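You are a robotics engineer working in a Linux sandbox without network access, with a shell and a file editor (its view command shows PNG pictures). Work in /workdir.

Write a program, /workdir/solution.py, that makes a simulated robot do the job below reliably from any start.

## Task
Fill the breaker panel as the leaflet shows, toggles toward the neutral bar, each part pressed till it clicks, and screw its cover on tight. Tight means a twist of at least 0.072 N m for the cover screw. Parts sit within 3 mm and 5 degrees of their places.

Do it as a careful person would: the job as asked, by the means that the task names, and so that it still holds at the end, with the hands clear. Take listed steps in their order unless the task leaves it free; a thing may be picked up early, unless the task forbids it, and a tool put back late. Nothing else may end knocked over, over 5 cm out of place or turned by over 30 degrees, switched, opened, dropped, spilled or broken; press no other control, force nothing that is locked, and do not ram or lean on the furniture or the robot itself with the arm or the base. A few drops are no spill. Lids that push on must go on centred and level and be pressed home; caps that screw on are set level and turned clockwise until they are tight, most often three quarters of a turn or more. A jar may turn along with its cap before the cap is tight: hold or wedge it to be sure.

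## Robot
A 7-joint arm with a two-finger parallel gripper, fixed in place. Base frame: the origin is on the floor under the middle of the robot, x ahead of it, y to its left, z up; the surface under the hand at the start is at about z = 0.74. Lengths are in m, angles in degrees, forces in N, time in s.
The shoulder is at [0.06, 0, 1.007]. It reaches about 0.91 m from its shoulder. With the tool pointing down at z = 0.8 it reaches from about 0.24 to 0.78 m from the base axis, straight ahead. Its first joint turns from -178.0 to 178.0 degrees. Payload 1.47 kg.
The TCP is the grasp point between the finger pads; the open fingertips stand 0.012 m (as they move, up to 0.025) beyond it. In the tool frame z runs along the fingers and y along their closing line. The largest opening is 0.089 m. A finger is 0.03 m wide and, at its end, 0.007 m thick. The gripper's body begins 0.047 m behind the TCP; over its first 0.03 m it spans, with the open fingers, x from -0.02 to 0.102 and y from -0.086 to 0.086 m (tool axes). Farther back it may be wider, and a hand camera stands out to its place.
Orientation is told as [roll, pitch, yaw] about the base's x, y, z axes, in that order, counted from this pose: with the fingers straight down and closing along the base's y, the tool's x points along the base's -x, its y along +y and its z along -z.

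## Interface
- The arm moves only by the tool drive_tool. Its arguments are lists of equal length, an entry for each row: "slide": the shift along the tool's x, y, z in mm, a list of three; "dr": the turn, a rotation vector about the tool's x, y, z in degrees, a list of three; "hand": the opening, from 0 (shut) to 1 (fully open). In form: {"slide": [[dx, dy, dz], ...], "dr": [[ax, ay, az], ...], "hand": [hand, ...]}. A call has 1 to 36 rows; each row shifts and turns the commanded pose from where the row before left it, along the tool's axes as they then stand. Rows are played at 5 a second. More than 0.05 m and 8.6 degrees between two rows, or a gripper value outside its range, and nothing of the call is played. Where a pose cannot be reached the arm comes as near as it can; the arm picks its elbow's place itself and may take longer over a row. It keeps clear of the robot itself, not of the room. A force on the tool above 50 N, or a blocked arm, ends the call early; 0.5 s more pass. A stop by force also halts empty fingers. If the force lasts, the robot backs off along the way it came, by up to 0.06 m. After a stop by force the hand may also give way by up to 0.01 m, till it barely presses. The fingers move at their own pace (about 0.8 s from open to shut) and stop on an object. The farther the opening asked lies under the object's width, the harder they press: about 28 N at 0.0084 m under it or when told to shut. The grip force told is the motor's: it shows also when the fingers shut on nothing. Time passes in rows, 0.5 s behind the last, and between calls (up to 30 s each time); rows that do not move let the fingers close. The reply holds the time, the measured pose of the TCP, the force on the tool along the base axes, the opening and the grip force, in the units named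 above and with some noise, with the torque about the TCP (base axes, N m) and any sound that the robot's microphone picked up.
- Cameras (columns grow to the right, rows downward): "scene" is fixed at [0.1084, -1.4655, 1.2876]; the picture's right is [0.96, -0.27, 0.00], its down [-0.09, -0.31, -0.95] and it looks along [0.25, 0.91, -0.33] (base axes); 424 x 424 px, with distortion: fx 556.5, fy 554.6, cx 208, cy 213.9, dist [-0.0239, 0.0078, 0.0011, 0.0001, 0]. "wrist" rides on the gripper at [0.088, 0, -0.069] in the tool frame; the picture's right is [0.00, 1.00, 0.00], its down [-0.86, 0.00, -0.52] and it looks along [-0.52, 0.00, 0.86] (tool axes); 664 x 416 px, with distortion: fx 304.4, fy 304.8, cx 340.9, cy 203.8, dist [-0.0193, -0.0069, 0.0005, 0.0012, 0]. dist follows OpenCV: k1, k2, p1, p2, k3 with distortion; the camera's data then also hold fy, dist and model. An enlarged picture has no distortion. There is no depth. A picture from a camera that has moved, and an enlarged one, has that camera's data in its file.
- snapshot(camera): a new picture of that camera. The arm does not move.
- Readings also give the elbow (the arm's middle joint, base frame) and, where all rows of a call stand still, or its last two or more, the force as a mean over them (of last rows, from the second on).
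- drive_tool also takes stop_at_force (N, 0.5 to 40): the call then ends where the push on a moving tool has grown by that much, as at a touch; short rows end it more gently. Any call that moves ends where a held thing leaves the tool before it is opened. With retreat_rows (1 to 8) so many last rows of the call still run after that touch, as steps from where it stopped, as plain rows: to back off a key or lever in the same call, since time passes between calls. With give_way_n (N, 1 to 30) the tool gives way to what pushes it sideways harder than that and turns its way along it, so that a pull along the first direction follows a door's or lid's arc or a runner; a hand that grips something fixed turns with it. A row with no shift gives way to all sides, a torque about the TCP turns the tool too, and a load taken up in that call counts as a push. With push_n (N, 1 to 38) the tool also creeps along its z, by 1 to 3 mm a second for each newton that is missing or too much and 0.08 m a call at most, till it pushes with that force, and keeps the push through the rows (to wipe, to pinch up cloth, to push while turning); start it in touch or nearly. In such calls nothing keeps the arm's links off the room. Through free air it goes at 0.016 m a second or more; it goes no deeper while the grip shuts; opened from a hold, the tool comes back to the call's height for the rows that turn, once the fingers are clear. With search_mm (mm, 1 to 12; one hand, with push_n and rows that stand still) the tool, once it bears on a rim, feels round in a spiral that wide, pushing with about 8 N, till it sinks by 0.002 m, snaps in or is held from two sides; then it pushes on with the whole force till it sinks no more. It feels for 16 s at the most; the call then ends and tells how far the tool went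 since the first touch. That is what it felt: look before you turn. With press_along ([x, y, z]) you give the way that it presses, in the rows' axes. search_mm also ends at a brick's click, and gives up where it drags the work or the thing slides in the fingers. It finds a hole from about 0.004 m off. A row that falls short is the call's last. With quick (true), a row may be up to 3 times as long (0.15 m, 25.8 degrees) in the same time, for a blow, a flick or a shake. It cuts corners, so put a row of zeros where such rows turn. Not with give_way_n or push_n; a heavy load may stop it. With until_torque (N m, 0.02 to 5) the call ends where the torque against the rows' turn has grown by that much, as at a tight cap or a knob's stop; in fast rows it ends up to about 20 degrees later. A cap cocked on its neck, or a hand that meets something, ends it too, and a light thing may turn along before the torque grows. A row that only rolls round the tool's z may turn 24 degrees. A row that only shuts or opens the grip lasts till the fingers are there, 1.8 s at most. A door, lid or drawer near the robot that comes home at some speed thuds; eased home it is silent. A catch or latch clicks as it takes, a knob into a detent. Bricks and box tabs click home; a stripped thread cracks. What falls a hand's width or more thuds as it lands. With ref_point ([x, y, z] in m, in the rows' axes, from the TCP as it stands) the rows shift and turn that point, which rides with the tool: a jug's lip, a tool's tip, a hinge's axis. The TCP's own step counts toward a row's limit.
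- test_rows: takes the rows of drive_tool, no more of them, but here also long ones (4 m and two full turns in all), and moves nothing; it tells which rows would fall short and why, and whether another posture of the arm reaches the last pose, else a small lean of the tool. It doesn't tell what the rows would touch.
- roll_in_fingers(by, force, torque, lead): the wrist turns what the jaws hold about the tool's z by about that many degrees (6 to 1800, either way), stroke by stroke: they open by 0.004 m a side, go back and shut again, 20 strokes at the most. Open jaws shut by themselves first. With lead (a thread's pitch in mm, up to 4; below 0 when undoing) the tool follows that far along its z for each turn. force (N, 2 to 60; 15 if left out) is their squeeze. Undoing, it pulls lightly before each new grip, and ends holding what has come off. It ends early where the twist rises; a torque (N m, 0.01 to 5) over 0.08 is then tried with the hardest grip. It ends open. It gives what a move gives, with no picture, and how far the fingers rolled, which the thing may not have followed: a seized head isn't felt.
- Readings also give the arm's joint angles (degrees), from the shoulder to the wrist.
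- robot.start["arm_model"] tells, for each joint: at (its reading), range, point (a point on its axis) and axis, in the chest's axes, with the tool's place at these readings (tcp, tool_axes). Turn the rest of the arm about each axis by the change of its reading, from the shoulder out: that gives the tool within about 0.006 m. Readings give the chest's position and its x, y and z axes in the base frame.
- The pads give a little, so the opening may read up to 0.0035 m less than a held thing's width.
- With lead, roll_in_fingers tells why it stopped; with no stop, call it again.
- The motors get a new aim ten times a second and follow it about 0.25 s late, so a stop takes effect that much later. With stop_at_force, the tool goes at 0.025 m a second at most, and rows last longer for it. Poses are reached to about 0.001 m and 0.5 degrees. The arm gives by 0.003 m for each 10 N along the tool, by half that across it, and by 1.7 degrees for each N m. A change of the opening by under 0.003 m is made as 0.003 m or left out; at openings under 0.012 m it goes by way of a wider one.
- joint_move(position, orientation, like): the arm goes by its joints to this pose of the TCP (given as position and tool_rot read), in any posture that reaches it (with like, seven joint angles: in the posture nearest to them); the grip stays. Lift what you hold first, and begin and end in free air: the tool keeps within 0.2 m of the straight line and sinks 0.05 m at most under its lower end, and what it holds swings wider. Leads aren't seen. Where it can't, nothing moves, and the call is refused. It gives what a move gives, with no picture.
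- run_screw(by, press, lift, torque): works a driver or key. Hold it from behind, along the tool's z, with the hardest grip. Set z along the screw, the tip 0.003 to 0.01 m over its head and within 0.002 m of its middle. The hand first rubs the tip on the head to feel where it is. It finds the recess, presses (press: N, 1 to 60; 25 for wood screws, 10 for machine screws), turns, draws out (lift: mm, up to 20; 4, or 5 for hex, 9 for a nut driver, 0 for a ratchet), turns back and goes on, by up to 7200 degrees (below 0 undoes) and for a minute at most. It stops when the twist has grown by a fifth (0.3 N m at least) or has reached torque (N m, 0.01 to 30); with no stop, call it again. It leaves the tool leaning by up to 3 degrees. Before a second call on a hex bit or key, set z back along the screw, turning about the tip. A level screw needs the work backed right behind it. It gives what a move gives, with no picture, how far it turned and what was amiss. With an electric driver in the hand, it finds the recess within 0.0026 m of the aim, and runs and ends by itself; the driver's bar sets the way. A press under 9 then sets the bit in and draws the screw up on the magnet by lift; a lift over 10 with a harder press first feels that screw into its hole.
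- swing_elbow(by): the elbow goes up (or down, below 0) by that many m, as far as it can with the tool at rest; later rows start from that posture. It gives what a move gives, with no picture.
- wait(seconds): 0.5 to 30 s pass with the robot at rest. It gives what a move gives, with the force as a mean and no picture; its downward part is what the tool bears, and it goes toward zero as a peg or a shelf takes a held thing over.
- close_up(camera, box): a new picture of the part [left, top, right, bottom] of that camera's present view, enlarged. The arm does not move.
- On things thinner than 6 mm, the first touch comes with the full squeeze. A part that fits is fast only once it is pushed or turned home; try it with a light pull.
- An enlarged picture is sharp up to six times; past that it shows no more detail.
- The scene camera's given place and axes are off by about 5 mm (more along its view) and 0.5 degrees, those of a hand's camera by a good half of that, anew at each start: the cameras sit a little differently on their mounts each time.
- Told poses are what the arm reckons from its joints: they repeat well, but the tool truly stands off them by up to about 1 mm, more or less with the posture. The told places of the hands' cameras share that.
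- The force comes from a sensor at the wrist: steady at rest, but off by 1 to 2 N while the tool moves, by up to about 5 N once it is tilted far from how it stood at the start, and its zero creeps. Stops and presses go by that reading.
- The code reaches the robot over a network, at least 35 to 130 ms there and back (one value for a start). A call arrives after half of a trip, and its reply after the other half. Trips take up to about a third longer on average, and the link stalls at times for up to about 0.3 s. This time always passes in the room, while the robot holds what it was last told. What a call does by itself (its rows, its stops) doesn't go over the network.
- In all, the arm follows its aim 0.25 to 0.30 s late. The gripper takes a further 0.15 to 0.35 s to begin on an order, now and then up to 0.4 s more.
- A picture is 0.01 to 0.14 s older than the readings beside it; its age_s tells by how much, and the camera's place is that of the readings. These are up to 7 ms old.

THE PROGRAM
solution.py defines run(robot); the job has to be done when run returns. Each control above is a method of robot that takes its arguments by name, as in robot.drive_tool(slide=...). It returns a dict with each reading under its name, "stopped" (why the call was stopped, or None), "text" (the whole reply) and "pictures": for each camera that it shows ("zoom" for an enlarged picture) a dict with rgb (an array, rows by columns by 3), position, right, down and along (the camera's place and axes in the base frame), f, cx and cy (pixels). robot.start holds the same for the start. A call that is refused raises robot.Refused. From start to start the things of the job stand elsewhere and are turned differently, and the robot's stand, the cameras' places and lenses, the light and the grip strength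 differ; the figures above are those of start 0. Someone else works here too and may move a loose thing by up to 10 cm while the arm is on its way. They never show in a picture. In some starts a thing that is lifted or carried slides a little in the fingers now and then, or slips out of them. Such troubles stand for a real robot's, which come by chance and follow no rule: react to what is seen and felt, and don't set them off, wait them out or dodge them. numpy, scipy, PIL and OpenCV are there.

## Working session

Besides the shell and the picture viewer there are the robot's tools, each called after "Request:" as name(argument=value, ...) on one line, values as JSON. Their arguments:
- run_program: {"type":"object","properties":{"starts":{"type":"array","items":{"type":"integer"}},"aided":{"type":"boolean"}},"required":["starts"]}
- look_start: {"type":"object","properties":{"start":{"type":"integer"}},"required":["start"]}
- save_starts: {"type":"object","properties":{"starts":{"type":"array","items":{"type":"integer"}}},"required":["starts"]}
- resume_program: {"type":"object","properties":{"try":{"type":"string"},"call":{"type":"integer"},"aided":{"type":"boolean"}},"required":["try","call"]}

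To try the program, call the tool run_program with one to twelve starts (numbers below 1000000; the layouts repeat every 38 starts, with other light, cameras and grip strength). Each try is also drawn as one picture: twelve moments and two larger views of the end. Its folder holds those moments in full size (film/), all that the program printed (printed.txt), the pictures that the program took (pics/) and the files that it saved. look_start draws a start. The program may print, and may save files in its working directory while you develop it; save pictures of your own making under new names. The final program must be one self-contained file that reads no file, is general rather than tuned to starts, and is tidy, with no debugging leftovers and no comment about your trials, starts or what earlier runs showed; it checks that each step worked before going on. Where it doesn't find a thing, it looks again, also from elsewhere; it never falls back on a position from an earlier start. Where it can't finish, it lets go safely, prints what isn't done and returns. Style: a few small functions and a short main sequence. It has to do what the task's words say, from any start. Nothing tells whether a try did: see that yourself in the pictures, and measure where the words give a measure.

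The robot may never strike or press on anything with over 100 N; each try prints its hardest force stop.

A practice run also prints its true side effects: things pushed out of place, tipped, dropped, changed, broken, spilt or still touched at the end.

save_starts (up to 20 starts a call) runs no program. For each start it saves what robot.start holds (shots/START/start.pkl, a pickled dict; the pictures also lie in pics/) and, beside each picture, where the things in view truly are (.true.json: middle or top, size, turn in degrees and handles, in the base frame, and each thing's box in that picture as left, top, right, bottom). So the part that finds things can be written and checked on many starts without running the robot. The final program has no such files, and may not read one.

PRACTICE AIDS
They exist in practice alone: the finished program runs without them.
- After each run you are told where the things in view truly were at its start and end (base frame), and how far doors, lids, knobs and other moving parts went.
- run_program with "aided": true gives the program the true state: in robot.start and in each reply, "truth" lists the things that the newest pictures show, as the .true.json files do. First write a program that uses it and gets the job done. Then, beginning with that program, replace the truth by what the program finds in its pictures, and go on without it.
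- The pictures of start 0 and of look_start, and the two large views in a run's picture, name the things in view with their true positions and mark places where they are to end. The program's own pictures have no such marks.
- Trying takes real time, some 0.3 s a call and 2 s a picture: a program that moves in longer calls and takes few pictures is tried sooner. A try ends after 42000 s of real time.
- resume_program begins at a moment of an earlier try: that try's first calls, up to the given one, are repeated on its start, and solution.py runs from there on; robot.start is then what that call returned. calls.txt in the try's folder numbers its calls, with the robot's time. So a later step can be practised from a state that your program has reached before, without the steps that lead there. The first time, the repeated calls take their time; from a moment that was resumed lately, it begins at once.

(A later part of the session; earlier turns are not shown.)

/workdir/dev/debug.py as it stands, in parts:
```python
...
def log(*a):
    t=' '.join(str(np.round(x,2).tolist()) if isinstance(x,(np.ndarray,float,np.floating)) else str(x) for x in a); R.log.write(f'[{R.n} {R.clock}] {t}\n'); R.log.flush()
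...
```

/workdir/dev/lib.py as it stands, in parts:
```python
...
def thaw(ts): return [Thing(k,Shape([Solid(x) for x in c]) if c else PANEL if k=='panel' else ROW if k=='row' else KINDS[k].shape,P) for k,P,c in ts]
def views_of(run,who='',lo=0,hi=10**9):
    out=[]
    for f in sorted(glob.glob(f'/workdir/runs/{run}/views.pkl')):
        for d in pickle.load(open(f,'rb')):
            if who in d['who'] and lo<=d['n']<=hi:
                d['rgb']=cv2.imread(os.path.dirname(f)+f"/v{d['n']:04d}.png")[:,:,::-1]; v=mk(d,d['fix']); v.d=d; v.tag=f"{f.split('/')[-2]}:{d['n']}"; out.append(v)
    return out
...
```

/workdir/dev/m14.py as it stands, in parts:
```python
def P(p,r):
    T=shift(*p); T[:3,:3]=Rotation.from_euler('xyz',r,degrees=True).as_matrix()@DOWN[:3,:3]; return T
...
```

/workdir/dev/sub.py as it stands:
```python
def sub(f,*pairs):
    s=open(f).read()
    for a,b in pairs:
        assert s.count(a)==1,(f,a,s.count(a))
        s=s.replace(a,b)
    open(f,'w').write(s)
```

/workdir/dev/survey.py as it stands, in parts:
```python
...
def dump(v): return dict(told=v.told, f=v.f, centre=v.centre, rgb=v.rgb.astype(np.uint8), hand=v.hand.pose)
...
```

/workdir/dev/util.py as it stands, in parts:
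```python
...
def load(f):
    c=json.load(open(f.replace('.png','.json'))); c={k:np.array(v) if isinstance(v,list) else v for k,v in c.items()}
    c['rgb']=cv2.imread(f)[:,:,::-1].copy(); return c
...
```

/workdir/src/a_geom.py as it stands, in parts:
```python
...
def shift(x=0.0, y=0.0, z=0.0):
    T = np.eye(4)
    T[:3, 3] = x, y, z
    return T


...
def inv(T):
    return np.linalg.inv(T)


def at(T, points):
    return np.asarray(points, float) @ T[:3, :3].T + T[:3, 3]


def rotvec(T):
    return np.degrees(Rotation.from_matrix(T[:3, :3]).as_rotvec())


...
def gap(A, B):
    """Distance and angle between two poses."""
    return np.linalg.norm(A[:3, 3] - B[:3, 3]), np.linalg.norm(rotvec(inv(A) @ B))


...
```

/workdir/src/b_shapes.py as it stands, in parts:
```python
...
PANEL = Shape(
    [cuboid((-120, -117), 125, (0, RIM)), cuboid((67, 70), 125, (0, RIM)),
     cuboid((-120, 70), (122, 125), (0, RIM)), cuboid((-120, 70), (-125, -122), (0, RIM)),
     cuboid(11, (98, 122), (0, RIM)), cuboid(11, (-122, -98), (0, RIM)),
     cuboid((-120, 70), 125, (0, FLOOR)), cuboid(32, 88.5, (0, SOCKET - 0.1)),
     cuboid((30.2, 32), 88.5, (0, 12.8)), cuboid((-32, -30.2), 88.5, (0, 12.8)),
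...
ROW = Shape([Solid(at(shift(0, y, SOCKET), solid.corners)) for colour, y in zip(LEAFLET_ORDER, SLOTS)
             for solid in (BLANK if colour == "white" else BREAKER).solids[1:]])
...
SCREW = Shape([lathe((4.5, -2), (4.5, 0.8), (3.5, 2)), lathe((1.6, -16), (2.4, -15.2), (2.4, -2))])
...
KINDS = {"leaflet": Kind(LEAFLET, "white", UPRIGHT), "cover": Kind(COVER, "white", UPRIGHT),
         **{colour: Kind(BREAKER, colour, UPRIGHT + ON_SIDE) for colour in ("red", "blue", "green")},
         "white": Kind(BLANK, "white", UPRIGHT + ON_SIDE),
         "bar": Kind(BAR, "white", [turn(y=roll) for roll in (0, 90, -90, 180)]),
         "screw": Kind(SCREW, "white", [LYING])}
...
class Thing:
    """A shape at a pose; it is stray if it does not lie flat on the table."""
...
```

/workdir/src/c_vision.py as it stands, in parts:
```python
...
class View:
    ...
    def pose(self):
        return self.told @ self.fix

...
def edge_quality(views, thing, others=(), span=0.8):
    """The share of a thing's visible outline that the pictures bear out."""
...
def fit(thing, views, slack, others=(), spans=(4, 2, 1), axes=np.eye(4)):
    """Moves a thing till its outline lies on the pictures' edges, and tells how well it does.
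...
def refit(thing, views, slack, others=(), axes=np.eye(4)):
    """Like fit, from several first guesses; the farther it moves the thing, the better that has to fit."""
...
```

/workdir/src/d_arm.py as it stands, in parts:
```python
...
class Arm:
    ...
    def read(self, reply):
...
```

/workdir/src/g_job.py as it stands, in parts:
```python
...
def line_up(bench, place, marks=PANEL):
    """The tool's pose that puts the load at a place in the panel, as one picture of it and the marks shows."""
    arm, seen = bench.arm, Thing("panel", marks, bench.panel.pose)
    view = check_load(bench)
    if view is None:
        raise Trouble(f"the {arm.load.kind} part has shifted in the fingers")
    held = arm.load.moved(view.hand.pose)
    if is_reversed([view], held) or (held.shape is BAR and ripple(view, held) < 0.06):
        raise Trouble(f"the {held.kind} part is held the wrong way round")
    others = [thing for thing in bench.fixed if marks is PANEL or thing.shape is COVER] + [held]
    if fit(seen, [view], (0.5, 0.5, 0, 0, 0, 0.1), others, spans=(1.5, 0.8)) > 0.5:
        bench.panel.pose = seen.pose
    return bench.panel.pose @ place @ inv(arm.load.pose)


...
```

View /tmp/a.png

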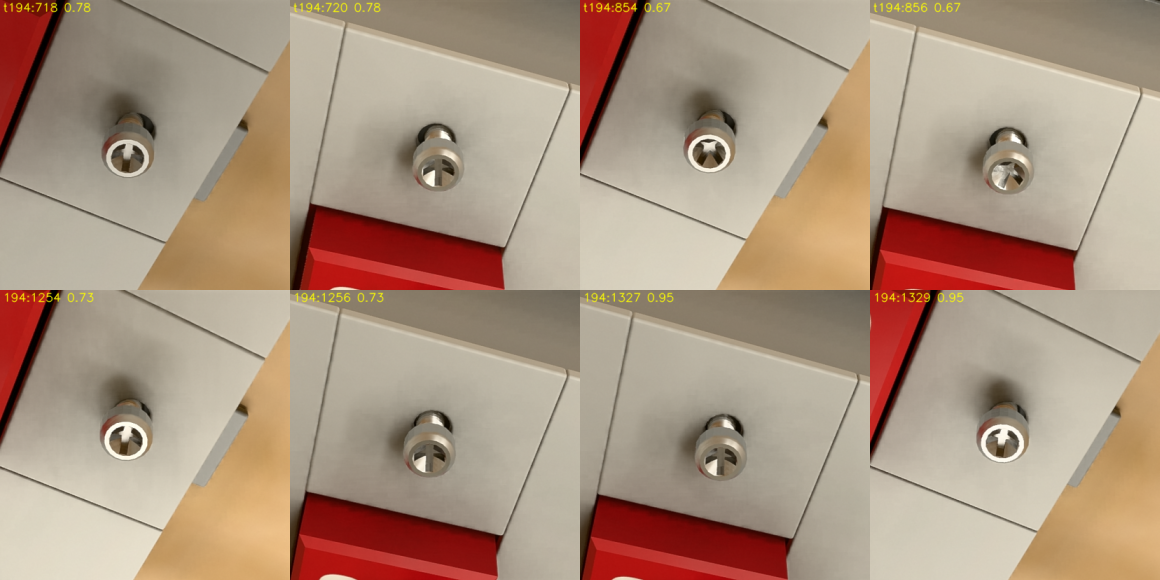

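```bash
cd /workdir && sed -n '/^class View/,/^def panel_in/p' src/c_vision.py | sed -n '1,175p'
```

```text
class View:
    """A picture of the wrist camera; fix corrects the camera's told place."""

    def __init__(self, picture, fix, hand):
        self.told, self.fix, self.hand = told_pose(picture), fix, hand
        self.f, self.centre = picture["f"], np.array([picture["cx"], picture["cy"]])
        self.rgb = np.ascontiguousarray(picture["rgb"])
        self.size = np.array(self.rgb.shape[1::-1])

    def smooth(self):
        return blurred(np.float32(self.rgb), 0.9)

    def light(self):
        return blurred((np.float32(self.rgb) / 255) ** 2, 0.9)

    @property
    def pose(self):
        return self.told @ self.fix

    @property
    def eye(self):
        return self.pose[:3, 3]

    def pixels(self, points):
        p = at(inv(self.pose), points)
        return p[..., :2] / np.maximum(p[..., 2:], 1) * self.f + self.centre

    def ground(self, pixels, z):
        """Where the rays through the pixels meet the level z."""
        flat = (np.asarray(pixels, float) - self.centre) / self.f
        rays = np.concatenate([flat, np.ones_like(flat[..., :1])], -1) @ self.pose[:3, :3].T
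        return self.eye + rays * (z - self.eye[2]) / np.minimum(rays[..., 2:], -1e-3)

    def scale(self, points):
        """Pixels to a millimetre there."""
        return self.f / at(inv(self.pose), points)[..., 2]

    def cover(self, things, margin=0, above=0):
        """Mask of the pixels that the things take up, without their parts that end under a level."""
        mask = np.zeros(self.rgb.shape[:2], np.uint8)
        for thing in things:
            for solid in thing.shape.solids:
                points = at(thing.pose, solid.points)
                points = points[at(inv(self.pose), points)[:, 2] > 12]
                if len(points) and points[:, 2].max() > above:
                    hull = cv2.convexHull(self.pixels(points).round().astype(np.int32))
                    cv2.fillConvexPoly(mask, hull, 1)
                    if margin:
                        cv2.polylines(mask, [hull], True, 1, 1 + int(2 * margin * self.scale(points).min()))
        return mask > 0

    def free(self):
        """Mask of the pixels that the fingers leave free."""
        return ~self.cover([self.hand], 1.5)

    def tones(self):
        """For each colour a picture of how surely a pixel has it, judged against the table's wood."""
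        red, green, blue = np.log(self.smooth + 12).transpose(2, 0, 1)
        wood = (np.abs(red - green - 0.2) < 0.12) & (np.abs(green - blue - 0.35) < 0.16)
        wood_red, wood_yellow = (np.median(c[wood]) if wood.mean() > 0.1 else usual
                                 for c, usual in ((red - green, 0.18), (green - blue, 0.3)))
        redder, yellower = red - green - wood_red, green - blue - wood_yellow
        light = green - np.percentile(green[self.free], 85)
        tones = {"red": ramp(redder, 0.15, 0.3) * ramp(yellower - 0.4 * redder, -0.05, -0.15),
                 "blue": ramp(yellower, -0.45, -0.6),
                 "green": ramp(redder, -0.35, -0.5) * ramp(yellower, -0.3, -0.15)}
        plain = np.clip(1 - sum(tones.values()), 0, 1)
        grey = ramp(yellower, -0.1, -0.17) * plain
        tones["dark"] = np.maximum(grey * ramp(light, -0.4, -0.6), plain * ramp(light, -1.1, -1.4))
        tones["white"] = grey * ramp(light, -0.7, -0.45)
        tones["wood"] = np.clip(1 - sum(tones.values()), 0, 1)
        return {name: tone * self.free for name, tone in tones.items()}

    def sample(self, image, pixels):
        grid = np.asarray(pixels, np.float32)
        flat = grid.reshape(len(grid), -1, 2)
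        values = cv2.remap(np.asarray(image, np.float32), flat, None, cv2.INTER_LINEAR)
        return values.reshape(grid.shape[:-1] + np.shape(image)[2:])

    def sees(self, points, things=()):
        if not len(points):
            return np.zeros(0, bool)
        seen = self.sample(self.free, self.pixels(points)) > 0.99
        return seen & ~hidden(points.reshape(-1, 3), self.eye, things).reshape(seen.shape)


def edge_pieces(view, thing, others):
    """The visible pieces of a thing's outline, in its own frame."""
    lines = thing.shape.outline(at(inv(thing.pose), view.eye))
    middles, halves, _ = pieces(lines, 7)
    seen = view.sees(at(thing.pose, middles), [thing, *others])
    return middles[seen], halves[seen]


def edges_near(view, middles, halves, span):
    """The edge within span of each piece: its pixel, the direction across it, and its strength up to 1."""
    pixels = view.pixels(middles)
    along = view.pixels(middles + halves) - pixels
    across = along[:, ::-1] * [1, -1] / (np.linalg.norm(along, axis=1, keepdims=True) + 1e-9)
    scale = view.scale(middles.mean(0))
    stride = max(0.5, scale / 8)
    count = int(np.ceil(span * scale / stride))
    offsets = np.arange(-count - 3, count + 4) * stride
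    grid = (pixels[:, None, None] + along[:, None, None] * np.linspace(-0.8, 0.8, 7)[:, None]
            + across[:, None, None] * offsets[:, None, None])
    colours = view.sample(view.light, grid).mean(2)
    step = np.linalg.norm(colours[:, 4:] - colours[:, :-4], axis=2)
    low, peak, high = step[:, :-2], step[:, 1:-1], step[:, 2:]
    contrast = (peak >= np.maximum(low, high)) * peak / (colours[:, 3:-3].mean(2) + 0.02)
    places = offsets[3:-3] + stride * np.clip((high - low) / (4 * peak - 2 * low - 2 * high + 1e-9), -0.5, 0.5)
    best = np.arange(len(pixels)), (np.sqrt(contrast) * np.exp(-0.5 * (places / offsets[-2]) ** 2)).argmax(1)
    return pixels + across * places[best][:, None], across, ramp(contrast[best], 0, 0.45)


def edge_quality(views, thing, others=(), span=0.8):
    """The share of a thing's visible outline that the pictures bear out."""
    shares = []
    for view in views:
        middles, halves = edge_pieces(view, thing, others)
        if len(middles) >= 6:
            shares += list(edges_near(view, at(thing.pose, middles), halves @ thing.pose[:3, :3].T, span)[2])
    return np.mean(shares) if shares else 0.0


def fit(thing, views, slack, others=(), spans=(4, 2, 1), axes=np.eye(4)):
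    """Moves a thing till its outline lies on the pictures' edges, and tells how well it does.

    slack tells how far it may shift along and turn about the axes.
    """
    slack, first = np.array(slack, float), thing.moved(np.eye(4))
    loose, x = np.nonzero(slack)[0], np.zeros(6)

    def apply(values):
        x[loose] = values
        thing.pose = first.nudged(x, axes).pose

    def misfit(values):
        apply(values)
        parts = [((view.pixels(at(thing.pose, middles)) - found) * across).sum(1) * weight
                 for view, middles, found, across, weight in matches]
        return np.concatenate(parts + [values / slack[loose]])

    for span in spans:
        matches = []
        for view in views:
            middles, halves = edge_pieces(view, thing, others)
            if len(middles) >= 6:
                found, across, strength = edges_near(view, at(thing.pose, middles), halves @ thing.pose[:3, :3].T, span)
                matches.append((view, middles, found, across, strength / view.scale(thing.middle) / (0.3 * span)))
        apply(least_squares(misfit, x[loose], loss="cauchy", x_scale=slack[loose], max_nfev=15).x)
    return edge_quality(views, thing, others)


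def refit(thing, views, slack, others=(), axes=np.eye(4)):
    """Like fit, from several first guesses; the farther it moves the thing, the better that has to fit."""
    best, most = thing, -1.0
    for steps in itertools.product(*[(0, -1, 1) if extent > 2 else (0,) for extent in slack]):
        guess = thing.nudged(np.multiply(steps, slack), axes)
        fit(guess, views, slack, others, (2, 1, 0.6), axes)
        score = edge_quality(views, guess, others, 0.5) - 0.006 * np.hypot(*gap(guess.pose, thing.pose))
        if score > most:
            best, most = guess, score
    thing.pose = best.pose
    return edge_quality(views, thing, others)


ON_TABLE = (10, 10, 0, 0, 0, 10)


def likeness_at(view, thing, maps, zoom, reach):
    """Slides a drawing of the thing over the maps; gives the best likeness and the shift in pixels."""
```

```bash
cd /workdir && grep "fit has_screw" runs/03*/log.txt runs/04[0-57]*/log.txt | awk '$7<0.86' | cut -c6-100 | head -30; cat > dev/t_hs.py <<'E'
exec(open('/workdir/dev/lib.py').read())
for run in sys.argv[1:]:
    V=views_of(run,'has_screw')
    for a,b in zip(V[::2],V[1::2]):
        if not b.d['fits']: continue
        f=b.d['fits'][0]; T=thaw(b.d['things']); fixed=[t for t in T if t.kind not in('screw','clutter')]; out=[]
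        if f[3]>.93: continue
        for slack in ((1,1,2.5,0,0,0),(1.5,1.5,2.5,0,0,0),(2.1,2.1,2.5,0,0,0)):
            t=Thing('screw',SCREW,f[1].copy()); t0=time.process_time(); q=refit(t,[a,b],slack,fixed); out.append((round(float(q),2),at(inv(T[1].pose),t.pose[:3,3]).round(1).tolist(),round(time.process_time()-t0,1)))
        print(b.tag,round(f[3],2),out)
E
python3 dev/t_hs.py 059_start194
```

```text
059_start194:633 0.93 [(0.93, [-0.8, 110.0, 60.2], 0.2), (0.93, [-0.9, 110.0, 60.1], 0.1), (0.99, [-1.3, 110.9, 62.0], 1.2)]
059_start194:720 0.78 [(0.78, [-0.1, -108.4, 61.7], 0.2), (0.78, [-0.1, -108.3, 61.6], 0.1), (0.97, [-1.5, -105.8, 62.1], 1.3)]
059_start194:856 0.67 [(0.67, [0.5, -107.6, 58.3], 0.1), (0.68, [0.6, -107.6, 58.4], 0.1), (0.98, [0.4, -105.5, 62.8], 1.2)]
059_start194:1065 0.81 [(0.81, [1.2, -108.7, 61.3], 0.2), (0.81, [1.2, -108.7, 61.4], 0.1), (0.98, [0.3, -106.3, 62.3], 1.2)]
059_start194:1069 0.89 [(0.89, [-0.2, 110.2, 59.7], 0.2), (0.89, [-0.2, 110.1, 59.7], 0.1), (0.97, [-0.7, 111.5, 61.9], 1.2)]
059_start194:1256 0.73 [(0.73, [1.1, -108.4, 63.2], 0.1), (0.72, [1.1, -108.4, 63.2], 0.1), (0.98, [0.0, -105.6, 60.9], 1.2)]
059_start194:1299 0.74 [(0.74, [0.8, -108.6, 61.3], 0.2), (0.74, [0.8, -108.6, 61.3], 0.1), (0.97, [0.0, -106.2, 62.4], 1.2)]
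```

```bash
cd /workdir && cat > dev/t_pd.py <<'E'
exec(open('/workdir/dev/lib.py').read())
for f in sorted(sum([glob.glob(f'runs/{p}*/views.pkl') for p in sys.argv[1:]],[])):
    D=pickle.load(open(f,'rb')); P=[(d,d['things'][1][1]) for d in D if len(d['things'])>1 and 'find_panel' not in d['who']]
    P0=P[0][1]; o=[]; last=np.zeros(3)
    for d,Q in P:
        s=inv(P0)@Q; x=np.r_[s[:2,3],rotvec(s)[2]]
        if np.abs(x-last).max()>.7: o.append(f"{d['n']}:{x.round(1).tolist()}"); last=x
    print(f[5:-10],*o)
E
python3 dev/t_pd.py 059 054 | cut -c1-260; grep "fit line_up" runs/059_start194/log.txt | tail -12
```

```text
054_start103 451:[0.8, 0.4, 0.0] 520:[0.1, 1.8, 0.1] 531:[-0.7, 0.3, 0.1]
054_start123 121:[-1.1, 0.2, 0.1] 165:[-0.3, 0.1, 0.0] 358:[-1.0, 0.2, -0.0] 399:[-1.0, -0.7, -0.1] 419:[0.0, 0.4, -0.0] 469:[-0.7, -0.8, 0.2] 523:[-0.8, 1.2, 0.2]
054_start152
054_start155 84:[-0.2, 0.8, 0.2] 121:[0.2, 0.0, 0.2] 371:[0.1, 0.8, 0.0] 428:[0.6, -0.8, 0.0] 512:[-0.4, 1.5, 0.1]
054_start157 381:[0.0, 1.1, 0.4] 444:[0.2, -0.3, 0.2]
054_start159
054_start168
054_start169
054_start64
054_start98 236:[0.9, 0.2, 0.0] 248:[0.1, 0.1, 0.0] 541:[0.9, 0.2, 0.1]
059_start123 318:[-0.8, -0.3, 0.0] 426:[-0.5, -1.2, 0.1] 473:[-0.5, 0.8, 0.1]
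059_start152 751:[-0.2, 0.8, 0.5] 799:[0.7, -0.0, 0.4] 830:[-0.3, -0.1, 0.1]
059_start159
059_start194 396:[-0.0, 1.1, 0.1] 407:[-0.3, 0.1, 0.1] 566:[-1.5, 0.4, -0.4] 573:[-0.5, -0.2, -0.1] 614:[-0.4, -1.6, -0.0] 677:[1.1, -2.4, -0.0] 840:[0.0, -3.5, -0.1] 1063:[0.0, -2.7, -0.1]
059_start198 552:[-0.5, 0.9, 0.2]
059_start202 284:[0.5, 0.7, 0.0] 584:[-0.1, -0.0, -0.0] 692:[-0.1, 1.1, -0.0]
059_start203 502:[-0.8, -0.4, 0.2]
059_start204 480:[-0.4, 0.8, 0.4] 512:[0.1, -0.3, 0.3] 543:[0.4, 0.6, -0.1]
059_start213
059_start215
[543 1152.7] fit line_up panel q 0.97 [0.1, 0.3, 0.0, 0.0, 0.0, 0.1]
[545 1157.0] fit line_up panel q 1.0 [0.1, -0.4, 0.0, 0.0, 0.0, -0.0]
[564 1192.4] fit line_up panel q 0.85 [-1.7, 0.1, 0.0, 0.0, 0.0, -0.5]
[566 1195.7] fit line_up panel q 0.86 [1.0, -0.6, 0.0, 0.0, 0.0, 0.3]
[612 1283.2] fit line_up panel q 0.96 [0.1, -1.4, 0.0, 0.0, 0.0, 0.0]
[614 1285.1] fit line_up panel q 0.92 [0.4, -0.3, 0.0, 0.0, 0.0, 0.0]
[675 1385.2] fit line_up panel q 0.61 [1.1, -0.5, 0.0, 0.0, 0.0, -0.0]
[677 1387.1] fit line_up panel q 0.59 [-0.0, -0.6, 0.0, 0.0, 0.0, 0.0]
[838 1649.2] fit line_up panel q 0.59 [-1.1, -0.4, 0.0, 0.0, 0.0, -0.0]
[840 1651.0] fit line_up panel q 0.58 [-0.1, 0.5, 0.0, 0.0, 0.0, 0.0]
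[1024 1988.2] fit line_up panel q 0.56 [0.1, -0.0, 0.0, 0.0, 0.0, 0.0]
[1026 1990.0] fit line_up panel q 0.56 [-0.1, 0.2, 0.0, 0.0, 0.0, -0.0]
```

```bash
cd /workdir && cat > dev/t_lu.py <<'E'
exec(open('/workdir/dev/lib.py').read())
import multiprocessing as mp
def job(run):
    out=[]; base=None
    D=pickle.load(open(f'runs/{run}/views.pkl','rb'))
    for d in D:
        for f in d['fits']:
            if f[0]=='panel' and 'line_up' in d['who']: base=f[2] if f[3]>.5 else base
    for v in views_of(run,'line_up'):
        F=[f for f in v.d['fits'] if f[0]=='row']
        if not F: continue
        f=F[0]; T=thaw(v.d['things']); h=v.d['fits'][0]; held=Thing(h[0],KINDS[h[0]].shape,h[2])
        others=[t for t in T if t.kind=='cover' and t.pose[2,3]>780]+[held]
        t=Thing('panel',ROW,base.copy()); t0=time.process_time(); best=None
        for x,y in itertools.product((0,-1.5,1.5),repeat=2):
            t=Thing('panel',ROW,base@shift(x,y)); fit(t,[v],(.5,.5,0,0,0,.1),others,(1.5,.8)); q=fit(t,[v],(.5,.5,0,0,0,.1),others,(1.5,.8)); s=edge_quality([v],t,others,.5)-.006*gap(t.pose,base)[0]
            if best is None or s>best[0]: best=(s,q,t.pose)
        t=Thing('panel',ROW,base.copy()); q2=refit(t,[v],(2.1,2.1,0,0,0,.1),others)
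        o=lambda P:(inv(base)@P)[:2,3].round(1).tolist()
        out.append((v.tag,h[0],round(f[3],2),o(f[2]),round(float(best[1]),2),o(best[2]),round(float(q2),2),o(t.pose)))
    return out
with mp.Pool(2) as p: R=sum(p.map(job,[r[5:] for a in sys.argv[1:] for r in sorted(glob.glob(f'runs/{a}*'))]),[])
pickle.dump(R,open('/tmp/lu.pkl','wb'))
for k in('cover','screw'):
    A=[r for r in R if r[1]==k]; print(k,len(A),'q old',np.percentile([r[2] for r in A],[0,5,25,50]),'refit',np.percentile([r[6] for r in A],[0,5,25,50]),'diff',np.percentile([np.hypot(*np.subtract(r[3],r[7])) for r in A],[50,75,90,100]).round(1))
for r in R:
    if np.hypot(*np.subtract(r[3],r[7]))>.6 or r[6]<.75: print(*r)
E
OMP_NUM_THREADS=1 timeout 570 python3 dev/t_lu.py 059 054
```

```text
cover 36 q old [0.73000002 0.73750001 0.78750001 0.82999998] refit [0.73   0.7375 0.7875 0.83  ] diff [0.1 0.1 0.2 0.5]
screw 72 q old [0.56       0.58999997 0.89749998 0.92000002] refit [0.83   0.86   0.8975 0.93  ] diff [0.1 0.3 1.9 4. ]
059_start152:742 cover 0.74 [0.2, 0.5] 0.74 [0.2, 0.5] 0.74 [0.2, 0.5]
059_start152:792 screw 0.99 [0.9, 0.5] 0.99 [0.3, 0.5] 0.99 [0.3, 0.6]
059_start194:612 screw 0.96 [-0.6, -1.9] 0.97 [-0.3, -2.0] 0.83 [-0.4, -3.9]
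059_start194:614 screw 0.92 [-0.1, -2.2] 0.95 [-0.1, -0.2] 0.95 [-0.0, -0.2]
059_start194:675 screw 0.61 [1.0, -2.7] 0.89 [0.9, 1.1] 0.89 [0.9, 1.0]
059_start194:677 screw 0.59 [1.0, -3.4] 0.98 [-0.6, 0.3] 0.98 [-0.5, 0.3]
059_start194:838 screw 0.59 [-0.1, -3.8] 0.86 [-0.2, 0.1] 0.86 [-0.2, 0.1]
059_start194:840 screw 0.58 [-0.2, -3.3] 0.93 [-0.4, 0.5] 0.93 [-0.4, 0.5]
059_start194:1024 screw 0.56 [-0.1, -3.3] 0.9 [-0.1, 1.1] 0.89 [-0.2, 0.2]
059_start194:1026 screw 0.56 [-0.1, -3.0] 0.99 [-0.3, 0.8] 0.99 [-0.3, 0.8]
059_start202:632 screw 0.89 [-0.6, -0.7] 0.89 [-0.0, -0.7] 0.89 [-0.0, -0.6]
059_start204:471 cover 0.73 [-0.5, 1.0] 0.73 [-0.4, 1.1] 0.73 [-0.5, 1.2]
054_start64:632 cover 0.74 [-0.3, 0.6] 0.74 [-0.3, 0.6] 0.74 [-0.2, 0.6]
054_start98:453 cover 0.73 [-0.3, 0.4] 0.73 [-0.3, 0.4] 0.73 [-0.3, 0.4]
```

```bash
cd /workdir && python3 - <<'E'
exec(open('dev/sub.py').read())
sub('dev/t_lu.py',("q2=refit(t,[v],(2.1,2.1,0,0,0,.1),others)","q2=fit(t,[v],(.5,.5,0,0,0,.1),others,(1.5,1.5,.8))"),("np.subtract(r[3],r[7]))>.6 or r[6]<.75","np.subtract(r[5],r[7]))>.5 or r[6]<.72"),("np.subtract(r[3],r[7])) for","np.subtract(r[5],r[7])) for"))
sub('src/g_job.py',('''    if fit(seen, [view], (0.5, 0.5, 0, 0, 0, 0.1), others, spans=(1.5, 0.8)) > 0.5:
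        bench.panel.pose = seen.pose
    return bench.panel.pose @ place @ inv(arm.load.pose)
''','''    if fit(seen, [view], (0.5, 0.5, 0, 0, 0, 0.1), others, spans=(1.5, 1.5, 0.8)) < 0.5:
        seen.pose = bench.panel.pose
    if marks is PANEL:
        bench.panel.pose = seen.pose
    return seen.pose @ place @ inv(arm.load.pose)
'''))
E
OMP_NUM_THREADS=1 timeout 570 python3 dev/t_lu.py 059 054 052; grep -B3 -A3 pop runs/059_start194/log.txt | dev/F 170
```

```text
cover 54 q old [0.73000002 0.74000001 0.79250002 0.82999998] refit [0.72   0.7365 0.7825 0.83  ] diff [0.  0.1 0.2 0.8]
screw 106 q old [0.56       0.6675     0.89999998 0.93000001] refit [0.73 0.86 0.9  0.93] diff [0.  0.1 0.1 2. ]
059_start159:461 screw 0.9 [0.5, -0.4] 0.9 [0.5, -0.4] 0.9 [-0.3, -0.4]
059_start202:630 screw 0.9 [-0.5, -0.8] 0.9 [-0.5, -0.8] 0.91 [0.1, -0.8]
054_start155:428 screw 0.9 [0.9, -1.0] 0.9 [0.9, -1.0] 0.87 [0.2, -1.0]
054_start157:374 cover 0.75 [0.0, 1.1] 0.76 [0.0, 1.0] 0.73 [0.2, 0.2]
054_start98:531 screw 0.9 [0.7, 0.9] 0.9 [0.8, 0.9] 0.73 [0.8, 2.9]
[353 772.2] fit check_load red q 0.77 [0.3, 0.0, -0.5, -0.0, -0.9, -0.0]
[353 772.2] fit line_up panel q 0.9 [0.1, -0.1, 0.0, 0.0, 0.0, 0.0]
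  354 774.2 drive3  [484.6, -33.8, 821.6] [0.1, 0.6, 89.7] F[-0.3, -2.4, 0.6] w38.0 
  355 775.0 drive1  [484.8, -33.6, 817.7] [0.1, 0.9, 89.8] F[-0.4, -2.6, 0.5] w38.0 ['heard: pop']
  356 775.8 drive1  [485.4, -34.0, 817.1] [0.1, 0.7, 89.9] F[-1.8, -2.8, 7.2] w38.0 ['heard: snap']
  357 776.5 drive1  [485.3, -34.0, 817.2] [0.1, 0.8, 89.8] F[-0.6, -2.0, 1.8] w38.0 
[357 776.5] press True aim-off [0.59, -0.61, -1.6]
```

```bash
cd /workdir && grep -h "snap\|pop\|press True" runs/059_start194/log.txt | dev/F 150; echo; grep -l pop runs/0[3-5]*/log.txt | tr '\n' ' '; for f in $(grep -l pop runs/04*/log.txt runs/05[1-4]*/log.txt runs/059_start{1[25],2,198}*/log.txt); do echo $f; grep -B1 -A4 pop $f | dev/F 130 | head -14; done | head -90
```

```text
  278 622.2 drive1  [407.1, -79.2, 793.1] [0.3, 0.0, -90.0] F[-6.3, 2.3, 24.7] w12.0 ['heard: snap']
[279 623.0] press True aim-off [-0.66, -0.36, -0.13]
  310 685.6 drive1  [485.2, -9.2, 816.0] [0.1, 0.1, 89.9] F[-3.7, -1.2, 12.6] w38.0 ['heard: snap']
[311 686.4] press True aim-off [0.71, -0.21, 0.1]
  355 775.0 drive1  [484.8, -33.6, 817.7] [0.1, 0.9, 89.8] F[-0.4, -2.6, 0.5] w38.0 ['heard: pop']
  356 775.8 drive1  [485.4, -34.0, 817.1] [0.1, 0.7, 89.9] F[-1.8, -2.8, 7.2] w38.0 ['heard: snap']
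[357 776.5] press True aim-off [0.59, -0.61, -1.6]
  402 864.9 drive1  [485.0, -60.7, 816.2] [-0.1, 0.1, 90.1] F[-5.5, 0.4, 28.2] w38.0 ['heard: snap']
[403 865.7] press True aim-off [0.62, -0.33, -0.0]
  450 965.5 drive1  [485.0, -85.0, 816.0] [0.0, -0.2, 90.1] F[-6.2, -0.6, 21.2] w38.0 ['heard: snap']
[451 966.3] press True aim-off [0.94, -0.12, 0.02]
  481 1024.9 drive1  [484.9, -111.2, 816.1] [0.0, 0.1, 89.8] F[-0.7, -0.5, 5.9] w38.0 ['heard: snap']
[482 1025.7] press True aim-off [0.66, 0.12, 0.1]
  516 1092.6 drive1  [485.0, -136.1, 816.7] [-0.3, 0.0, 90.0] F[-6.1, 0.9, 29.1] w38.0 ['heard: snap']
[517 1093.4] press True aim-off [0.86, -0.05, -0.24]
  551 1163.1 drive1  [485.0, -162.1, 816.3] [-0.3, 0.3, 90.2] F[-6.0, 0.4, 26.7] w38.0 ['heard: snap']
[552 1163.8] press True aim-off [1.03, 0.08, -0.03]

runs/030_start9/log.txt runs/034_start41/log.txt runs/039_start51/log.txt runs/039_start54/log.txt runs/048_start45/log.txt runs/048_start53/log.txt runs/049_start77/log.txt runs/049_start78/log.txt runs/049_start89/log.txt runs/052_start115/log.txt runs/052_start58/log.txt runs/052_start62/log.txt runs/054_start159/log.txt runs/054_start169/log.txt runs/054_start98/log.txt runs/059_start194/log.txt runs/048_start45/log.txt
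  217 425.7 drive3  [384.4, 442.4, 821.6] [0.2, 0.9, 135.0] F[0.2, -0.3, -0.9] w38.0 
  218 426.5 drive1  [384.4, 442.9, 817.5] [0.2, 0.9, 135.0] F[0.4, 0.2, -1.0] w38.0 ['heard: pop']
  219 427.3 drive1  [384.9, 443.2, 817.3] [0.2, 0.8, 135.0] F[-0.5, -2.0, 5.0] w38.0 ['heard: snap']
  220 428.1 drive1  [384.8, 443.1, 817.4] [0.2, 0.8, 135.0] F[0.3, -0.4, 0.3] w38.0 
[220 428.1] press True aim-off [0.15, -0.7, -1.77]
  221 429.6 drive2  [384.8, 443.1, 817.4] [0.2, 0.8, 135.0] F[0.22, -0.18, 0.04] w50.4 
runs/048_start53/log.txt
  396 884.7 drive3  [534.6, -9.4, 821.4] [0.1, 0.5, 89.7] F[0.5, -1.4, -0.7] w38.1 
  397 885.6 drive1  [534.9, -9.5, 817.7] [0.1, 0.5, 89.8] F[0.5, -0.5, -0.5] w38.1 ['heard: pop']
  398 886.5 drive1  [535.2, -9.5, 817.0] [0.2, 0.4, 89.8] F[-1.6, -1.1, 6.2] w38.1 ['heard: snap']
  399 887.3 drive1  [535.1, -9.4, 817.1] [0.2, 0.5, 89.8] F[-0.3, -0.4, 1.1] w38.1 
[399 887.3] press True aim-off [0.26, -0.38, -1.65]
  400 888.9 drive2  [535.1, -9.4, 817.1] [0.2, 0.5, 89.8] F[-0.29, -0.28, 0.62] w50.3 
runs/049_start77/log.txt
[364 728.3] fit line_up panel q 0.9 [-0.2, -0.1, 0.0, 0.0, 0.0, 0.0]
  365 730.7 drive3  [491.1, 336.2, 824.7] [0.1, 0.0, 135.1] F[-0.1, -0.3, -0.7] w38.1 ['heard: pop']
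  366 731.5 drive1  [491.0, 335.6, 820.1] [0.0, 0.0, 135.0] F[1.3, -0.1, -0.6] w38.1 ['heard: snap']
  367 732.4 drive1  [491.0, 335.6, 820.0] [0.1, 0.0, 135.0] F[0.8, -0.2, -0.2] w38.1 
[367 732.4] press True aim-off [0.42, 0.13, -1.73]
  368 733.8 drive2  [491.0, 335.6, 820.0] [0.1, 0.0, 135.0] F[0.25, -0.2, -0.09] w50.5 
runs/049_start78/log.txt
  306 679.2 drive1  [566.0, -190.4, 817.2] [0.0, 0.5, 45.0] F[-2.2, -0.2, 4.1] w38.1 
  307 680.2 drive1  [566.6, -189.8, 817.3] [-0.2, 1.1, 44.9] F[-3.5, 0.2, 10.1] w38.1 ['heard: pop']
  308 681.1 drive1  [566.3, -190.0, 817.2] [-0.2, 1.1, 44.9] F[-5.7, 0.5, 16.6] w38.1 
  309 682.0 drive1  [566.3, -190.0, 817.1] [-0.2, 0.9, 44.9] F[-7.4, 2.5, 23.5] w38.1 
  310 682.9 drive1  [565.3, -190.3, 816.1] [-0.5, 0.6, 45.0] F[-5.2, 1.9, 26.2] w38.1 ['heard: snap']
  311 683.7 drive1  [565.3, -190.3, 816.1] [-0.5, 0.6, 44.9] F[0.2, -0.5, -0.6] w38.1 ['heard: snap']
runs/049_start89/log.txt
  389 811.8 drive2  [408.5, 366.5, 845.4] [-0.3, -0.2, -44.4] F[-0.1, 0.3, -3.6] w12.0 
  390 815.8 drive17 {'saf': 8} [410.5, 365.5, 828.4] [-0.5, -0.2, -44.9] F[-5.1, -3.2, -4.1] w12.0 ['heard: pop', 'stopped in row 
  391 817.7 drive2  [410.4, 365.5, 828.3] [-0.5, -0.3, -44.9] F[-0.03, 0.1, -1.22] w17.6 ['heard: snap']
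  392 819.4 drive5  [412.7, 367.8, 906.3] [0.3, -0.6, -45.0] F[0.2, 0.3, -0.3] w17.6 
[392 819.4] STEP set_screw 109.0
  393 821.5 drive2  [412.9, 367.9, 906.2] [0.2, -0.6, -45.0] F[0.2, 0.42, -0.3] w88.8 
runs/052_start115/log.txt
[155 303.9] press False aim-off [0.24, 0.45, -4.73]
  156 304.9 drive2  [472.9, 353.6, 831.3] [0.2, 0.7, 135.1] F[0.3, -0.9, -1.3] w38.0 ['heard: pop']
[157 304.9] fit check_load red q 0.76 [0.0, -0.0, -0.1, 0.0, -0.0, 0.0]
[157 304.9] fit line_up panel q 0.89 [0.4, -0.1, 0.0, 0.0, 0.0, -0.0]
  158 307.3 drive3  [474.7, 354.2, 824.2] [0.2, 0.6, 135.1] F[-0.4, -1.2, -0.3] w38.0 
  159 308.2 drive1  [474.8, 354.0, 824.1] [0.1, 0.6, 135.2] F[-3.3, -4.3, 7.2] w38.0 
runs/052_start58/log.txt
[371 715.4] fit line_up panel q 1.0 [-0.4, -0.1, 0.0, 0.0, 0.0, -0.0]
  372 717.3 drive3  [484.4, -209.6, 821.4] [0.0, -0.1, 90.0] F[-0.4, -0.3, -0.9] w38.1 ['heard: pop']
  373 718.1 drive1  [484.5, -210.1, 818.0] [0.0, 0.1, 89.9] F[-0.8, -1.5, -0.6] w38.1 ['heard: snap']
  374 718.9 drive1  [485.0, -209.9, 818.2] [0.0, 0.2, 90.0] F[-0.1, -0.7, -1.3] w38.1 
[374 718.9] press True aim-off [0.34, -0.35, -2.64]
  375 720.3 drive2  [485.0, -210.0, 818.3] [-0.1, 0.2, 90.0] F[-0.39, -0.1, -0.49] w50.3 
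runs/052_start62/log.txt
[482 965.8] fit line_up panel q 0.84 [0.0, 0.0, 0.0, 0.0, 0.0, -0.0]
  483 968.0 drive3  [535.2, -34.7, 822.0] [0.1, 1.1, 89.8] F[0.4, 0.1, -0.6] w38.1 ['heard: pop']
  484 968.8 drive1  [535.0, -35.3, 818.6] [0.1, 1.0, 89.8] F[0.7, -0.3, 0.0] w38.1 ['heard: snap']
  485 969.6 drive1  [535.0, -35.3, 818.5] [0.1, 1.0, 89.8] F[0.5, -0.1, -0.3] w38.1 
[485 969.6] press True aim-off [0.09, -0.03, -2.68]
  486 971.0 drive2  [535.1, -35.3, 818.6] [0.1, 1.0, 89.8] F[0.56, 0.32, 0.27] w50.4 
runs/054_start159/log.txt
  382 749.9 drive3  [437.7, 386.9, 821.9] [-0.3, 0.3, 135.1] F[2.5, -0.6, 0.3] w38.0 
  383 750.7 drive1  [438.3, 387.5, 821.0] [-0.3, 0.4, 135.2] F[2.5, -0.6, 4.9] w38.0 ['heard: pop']
  384 751.5 drive1  [439.4, 387.2, 816.5] [-0.3, 0.2, 135.2] F[2.8, -1.2, 5.7] w38.0 ['heard: snap, snap']
  385 752.3 drive1  [439.4, 387.2, 816.5] [-0.3, 0.2, 135.2] F[4.8, 1.4, 1.1] w38.0 
[385 752.3] press True aim-off [0.79, 0.2, -0.08]
  386 754.6 drive2  [439.4, 387.2, 816.5] [-0.3, 0.2, 135.2] F[0.62, -0.15, 0.39] w50.4 
runs/054_start169/log.txt
  350 688.9 drive3  [534.9, -108.4, 821.9] [0.1, 1.4, 90.0] F[0.4, -1.2, -0.8] w38.1 
  351 689.7 drive1  [535.2, -107.6, 817.5] [0.1, 1.4, 90.1] F[0.2, -1.3, -0.2] w38.1 ['heard: pop']
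  352 690.5 drive1  [535.6, -108.4, 817.1] [0.1, 1.5, 90.0] F[-1.7, -1.3, 5.3] w38.1 
  353 691.3 drive1  [535.7, -108.8, 816.9] [0.1, 1.4, 90.1] F[-4.2, -0.3, 13.0] w38.1 ['heard: snap']
  354 692.1 drive1  [535.6, -108.8, 817.2] [0.1, 1.4, 90.1] F[0.1, -0.9, 0.9] w38.1 
[354 692.1] press True aim-off [0.85, -0.39, -1.65]
runs/054_start98/log.txt
  233 479.5 drive1  [636.4, 166.2, 821.5] [0.0, 0.1, 90.2] F[-3.3, -1.5, 4.6] w38.1 
  234 480.3 drive1  [636.1, 166.2, 821.3] [-0.2, 0.1, 90.3] F[-5.5, -1.6, 10.6] w38.1 ['heard: pop']
[234 480.3] press False aim-off [-0.15, 0.32, -5.81]
  235 481.4 drive2  [636.1, 166.0, 828.9] [0.1, 0.4, 90.2] F[0.0, -0.2, -1.3] w38.1 ['heard: snap']
[236 481.4] fit check_load red q 0.71 [-0.1, -0.0, 0.1, 0.0, 0.2, -0.0]
[236 481.4] fit line_up panel q 0.85 [-0.8, -0.1, 0.0, 0.0, 0.0, 0.0]
```

```bash
cd /workdir && python3 - <<'E'
import glob,re,numpy as np,collections
Z=[];other=collections.Counter()
for f in sorted(glob.glob('runs/05[1249]_*/log.txt')+glob.glob('runs/04[689]_*/log.txt')):
    t=open(f).read(); H=sum([h.split(', ') for h in re.findall(r"heard: ([^']*)'",t)],[]); other.update(H)
    n=len(re.findall(r'press True',t)); s,p=H.count('snap'),H.count('pop')
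    z=[float(x) for x in re.findall(r'press True aim-off \[[^,]*, [^,]*, ([^\]]*)\]',t)]; Z+=z
    if p or s!=n or (z and min(z)<-.9): print(f[5:-8],'true',n,'snap',s,'pop',p,'net',s-p,'minz',min(z) if z else None)
print(other); print(np.histogram(Z,[-9,-2,-1.5,-1.2,-1,-.8,-.6,-.4,0,.4,.8,1.2,2,9]))
E
ls runs/052_start58 | grep -v "^v0" | head -20; grep -n "pop\|snap" runs/052_start58/calls.txt | head -3
```

```text
048_start45 true 8 snap 8 pop 1 net 7 minz -1.77
048_start53 true 8 snap 8 pop 1 net 7 minz -1.65
048_start57 true 8 snap 8 pop 0 net 8 minz -1.01
049_start77 true 8 snap 8 pop 1 net 7 minz -1.73
049_start78 true 8 snap 9 pop 1 net 8 minz -0.67
049_start83 true 8 snap 8 pop 0 net 8 minz -2.18
049_start89 true 8 snap 9 pop 1 net 8 minz -0.37
052_start115 true 8 snap 8 pop 1 net 7 minz -0.41
052_start58 true 8 snap 8 pop 1 net 7 minz -2.64
052_start62 true 8 snap 8 pop 1 net 7 minz -2.68
054_start159 true 7 snap 8 pop 1 net 7 minz -0.31
054_start169 true 8 snap 8 pop 1 net 7 minz -1.65
054_start98 true 8 snap 9 pop 1 net 8 minz 0.13
059_start194 true 8 snap 8 pop 1 net 7 minz -1.6
059_start202 true 8 snap 8 pop 0 net 8 minz -0.95
Counter({'snap': 549, 'thud': 12, 'pop': 12})
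(array([  3,   5,   0,   1,   7,  34,  98, 269, 110,  14,   4,   0,   0]), array([-9. , -2. , -1.5, -1.2, -1. , -0.8, -0.6, -0.4,  0. ,  0.4,  0.8,
        1.2,  2. ,  9. ]))
calls.txt
film.png
log.txt
printed.txt
solution.py
views.pkl
```

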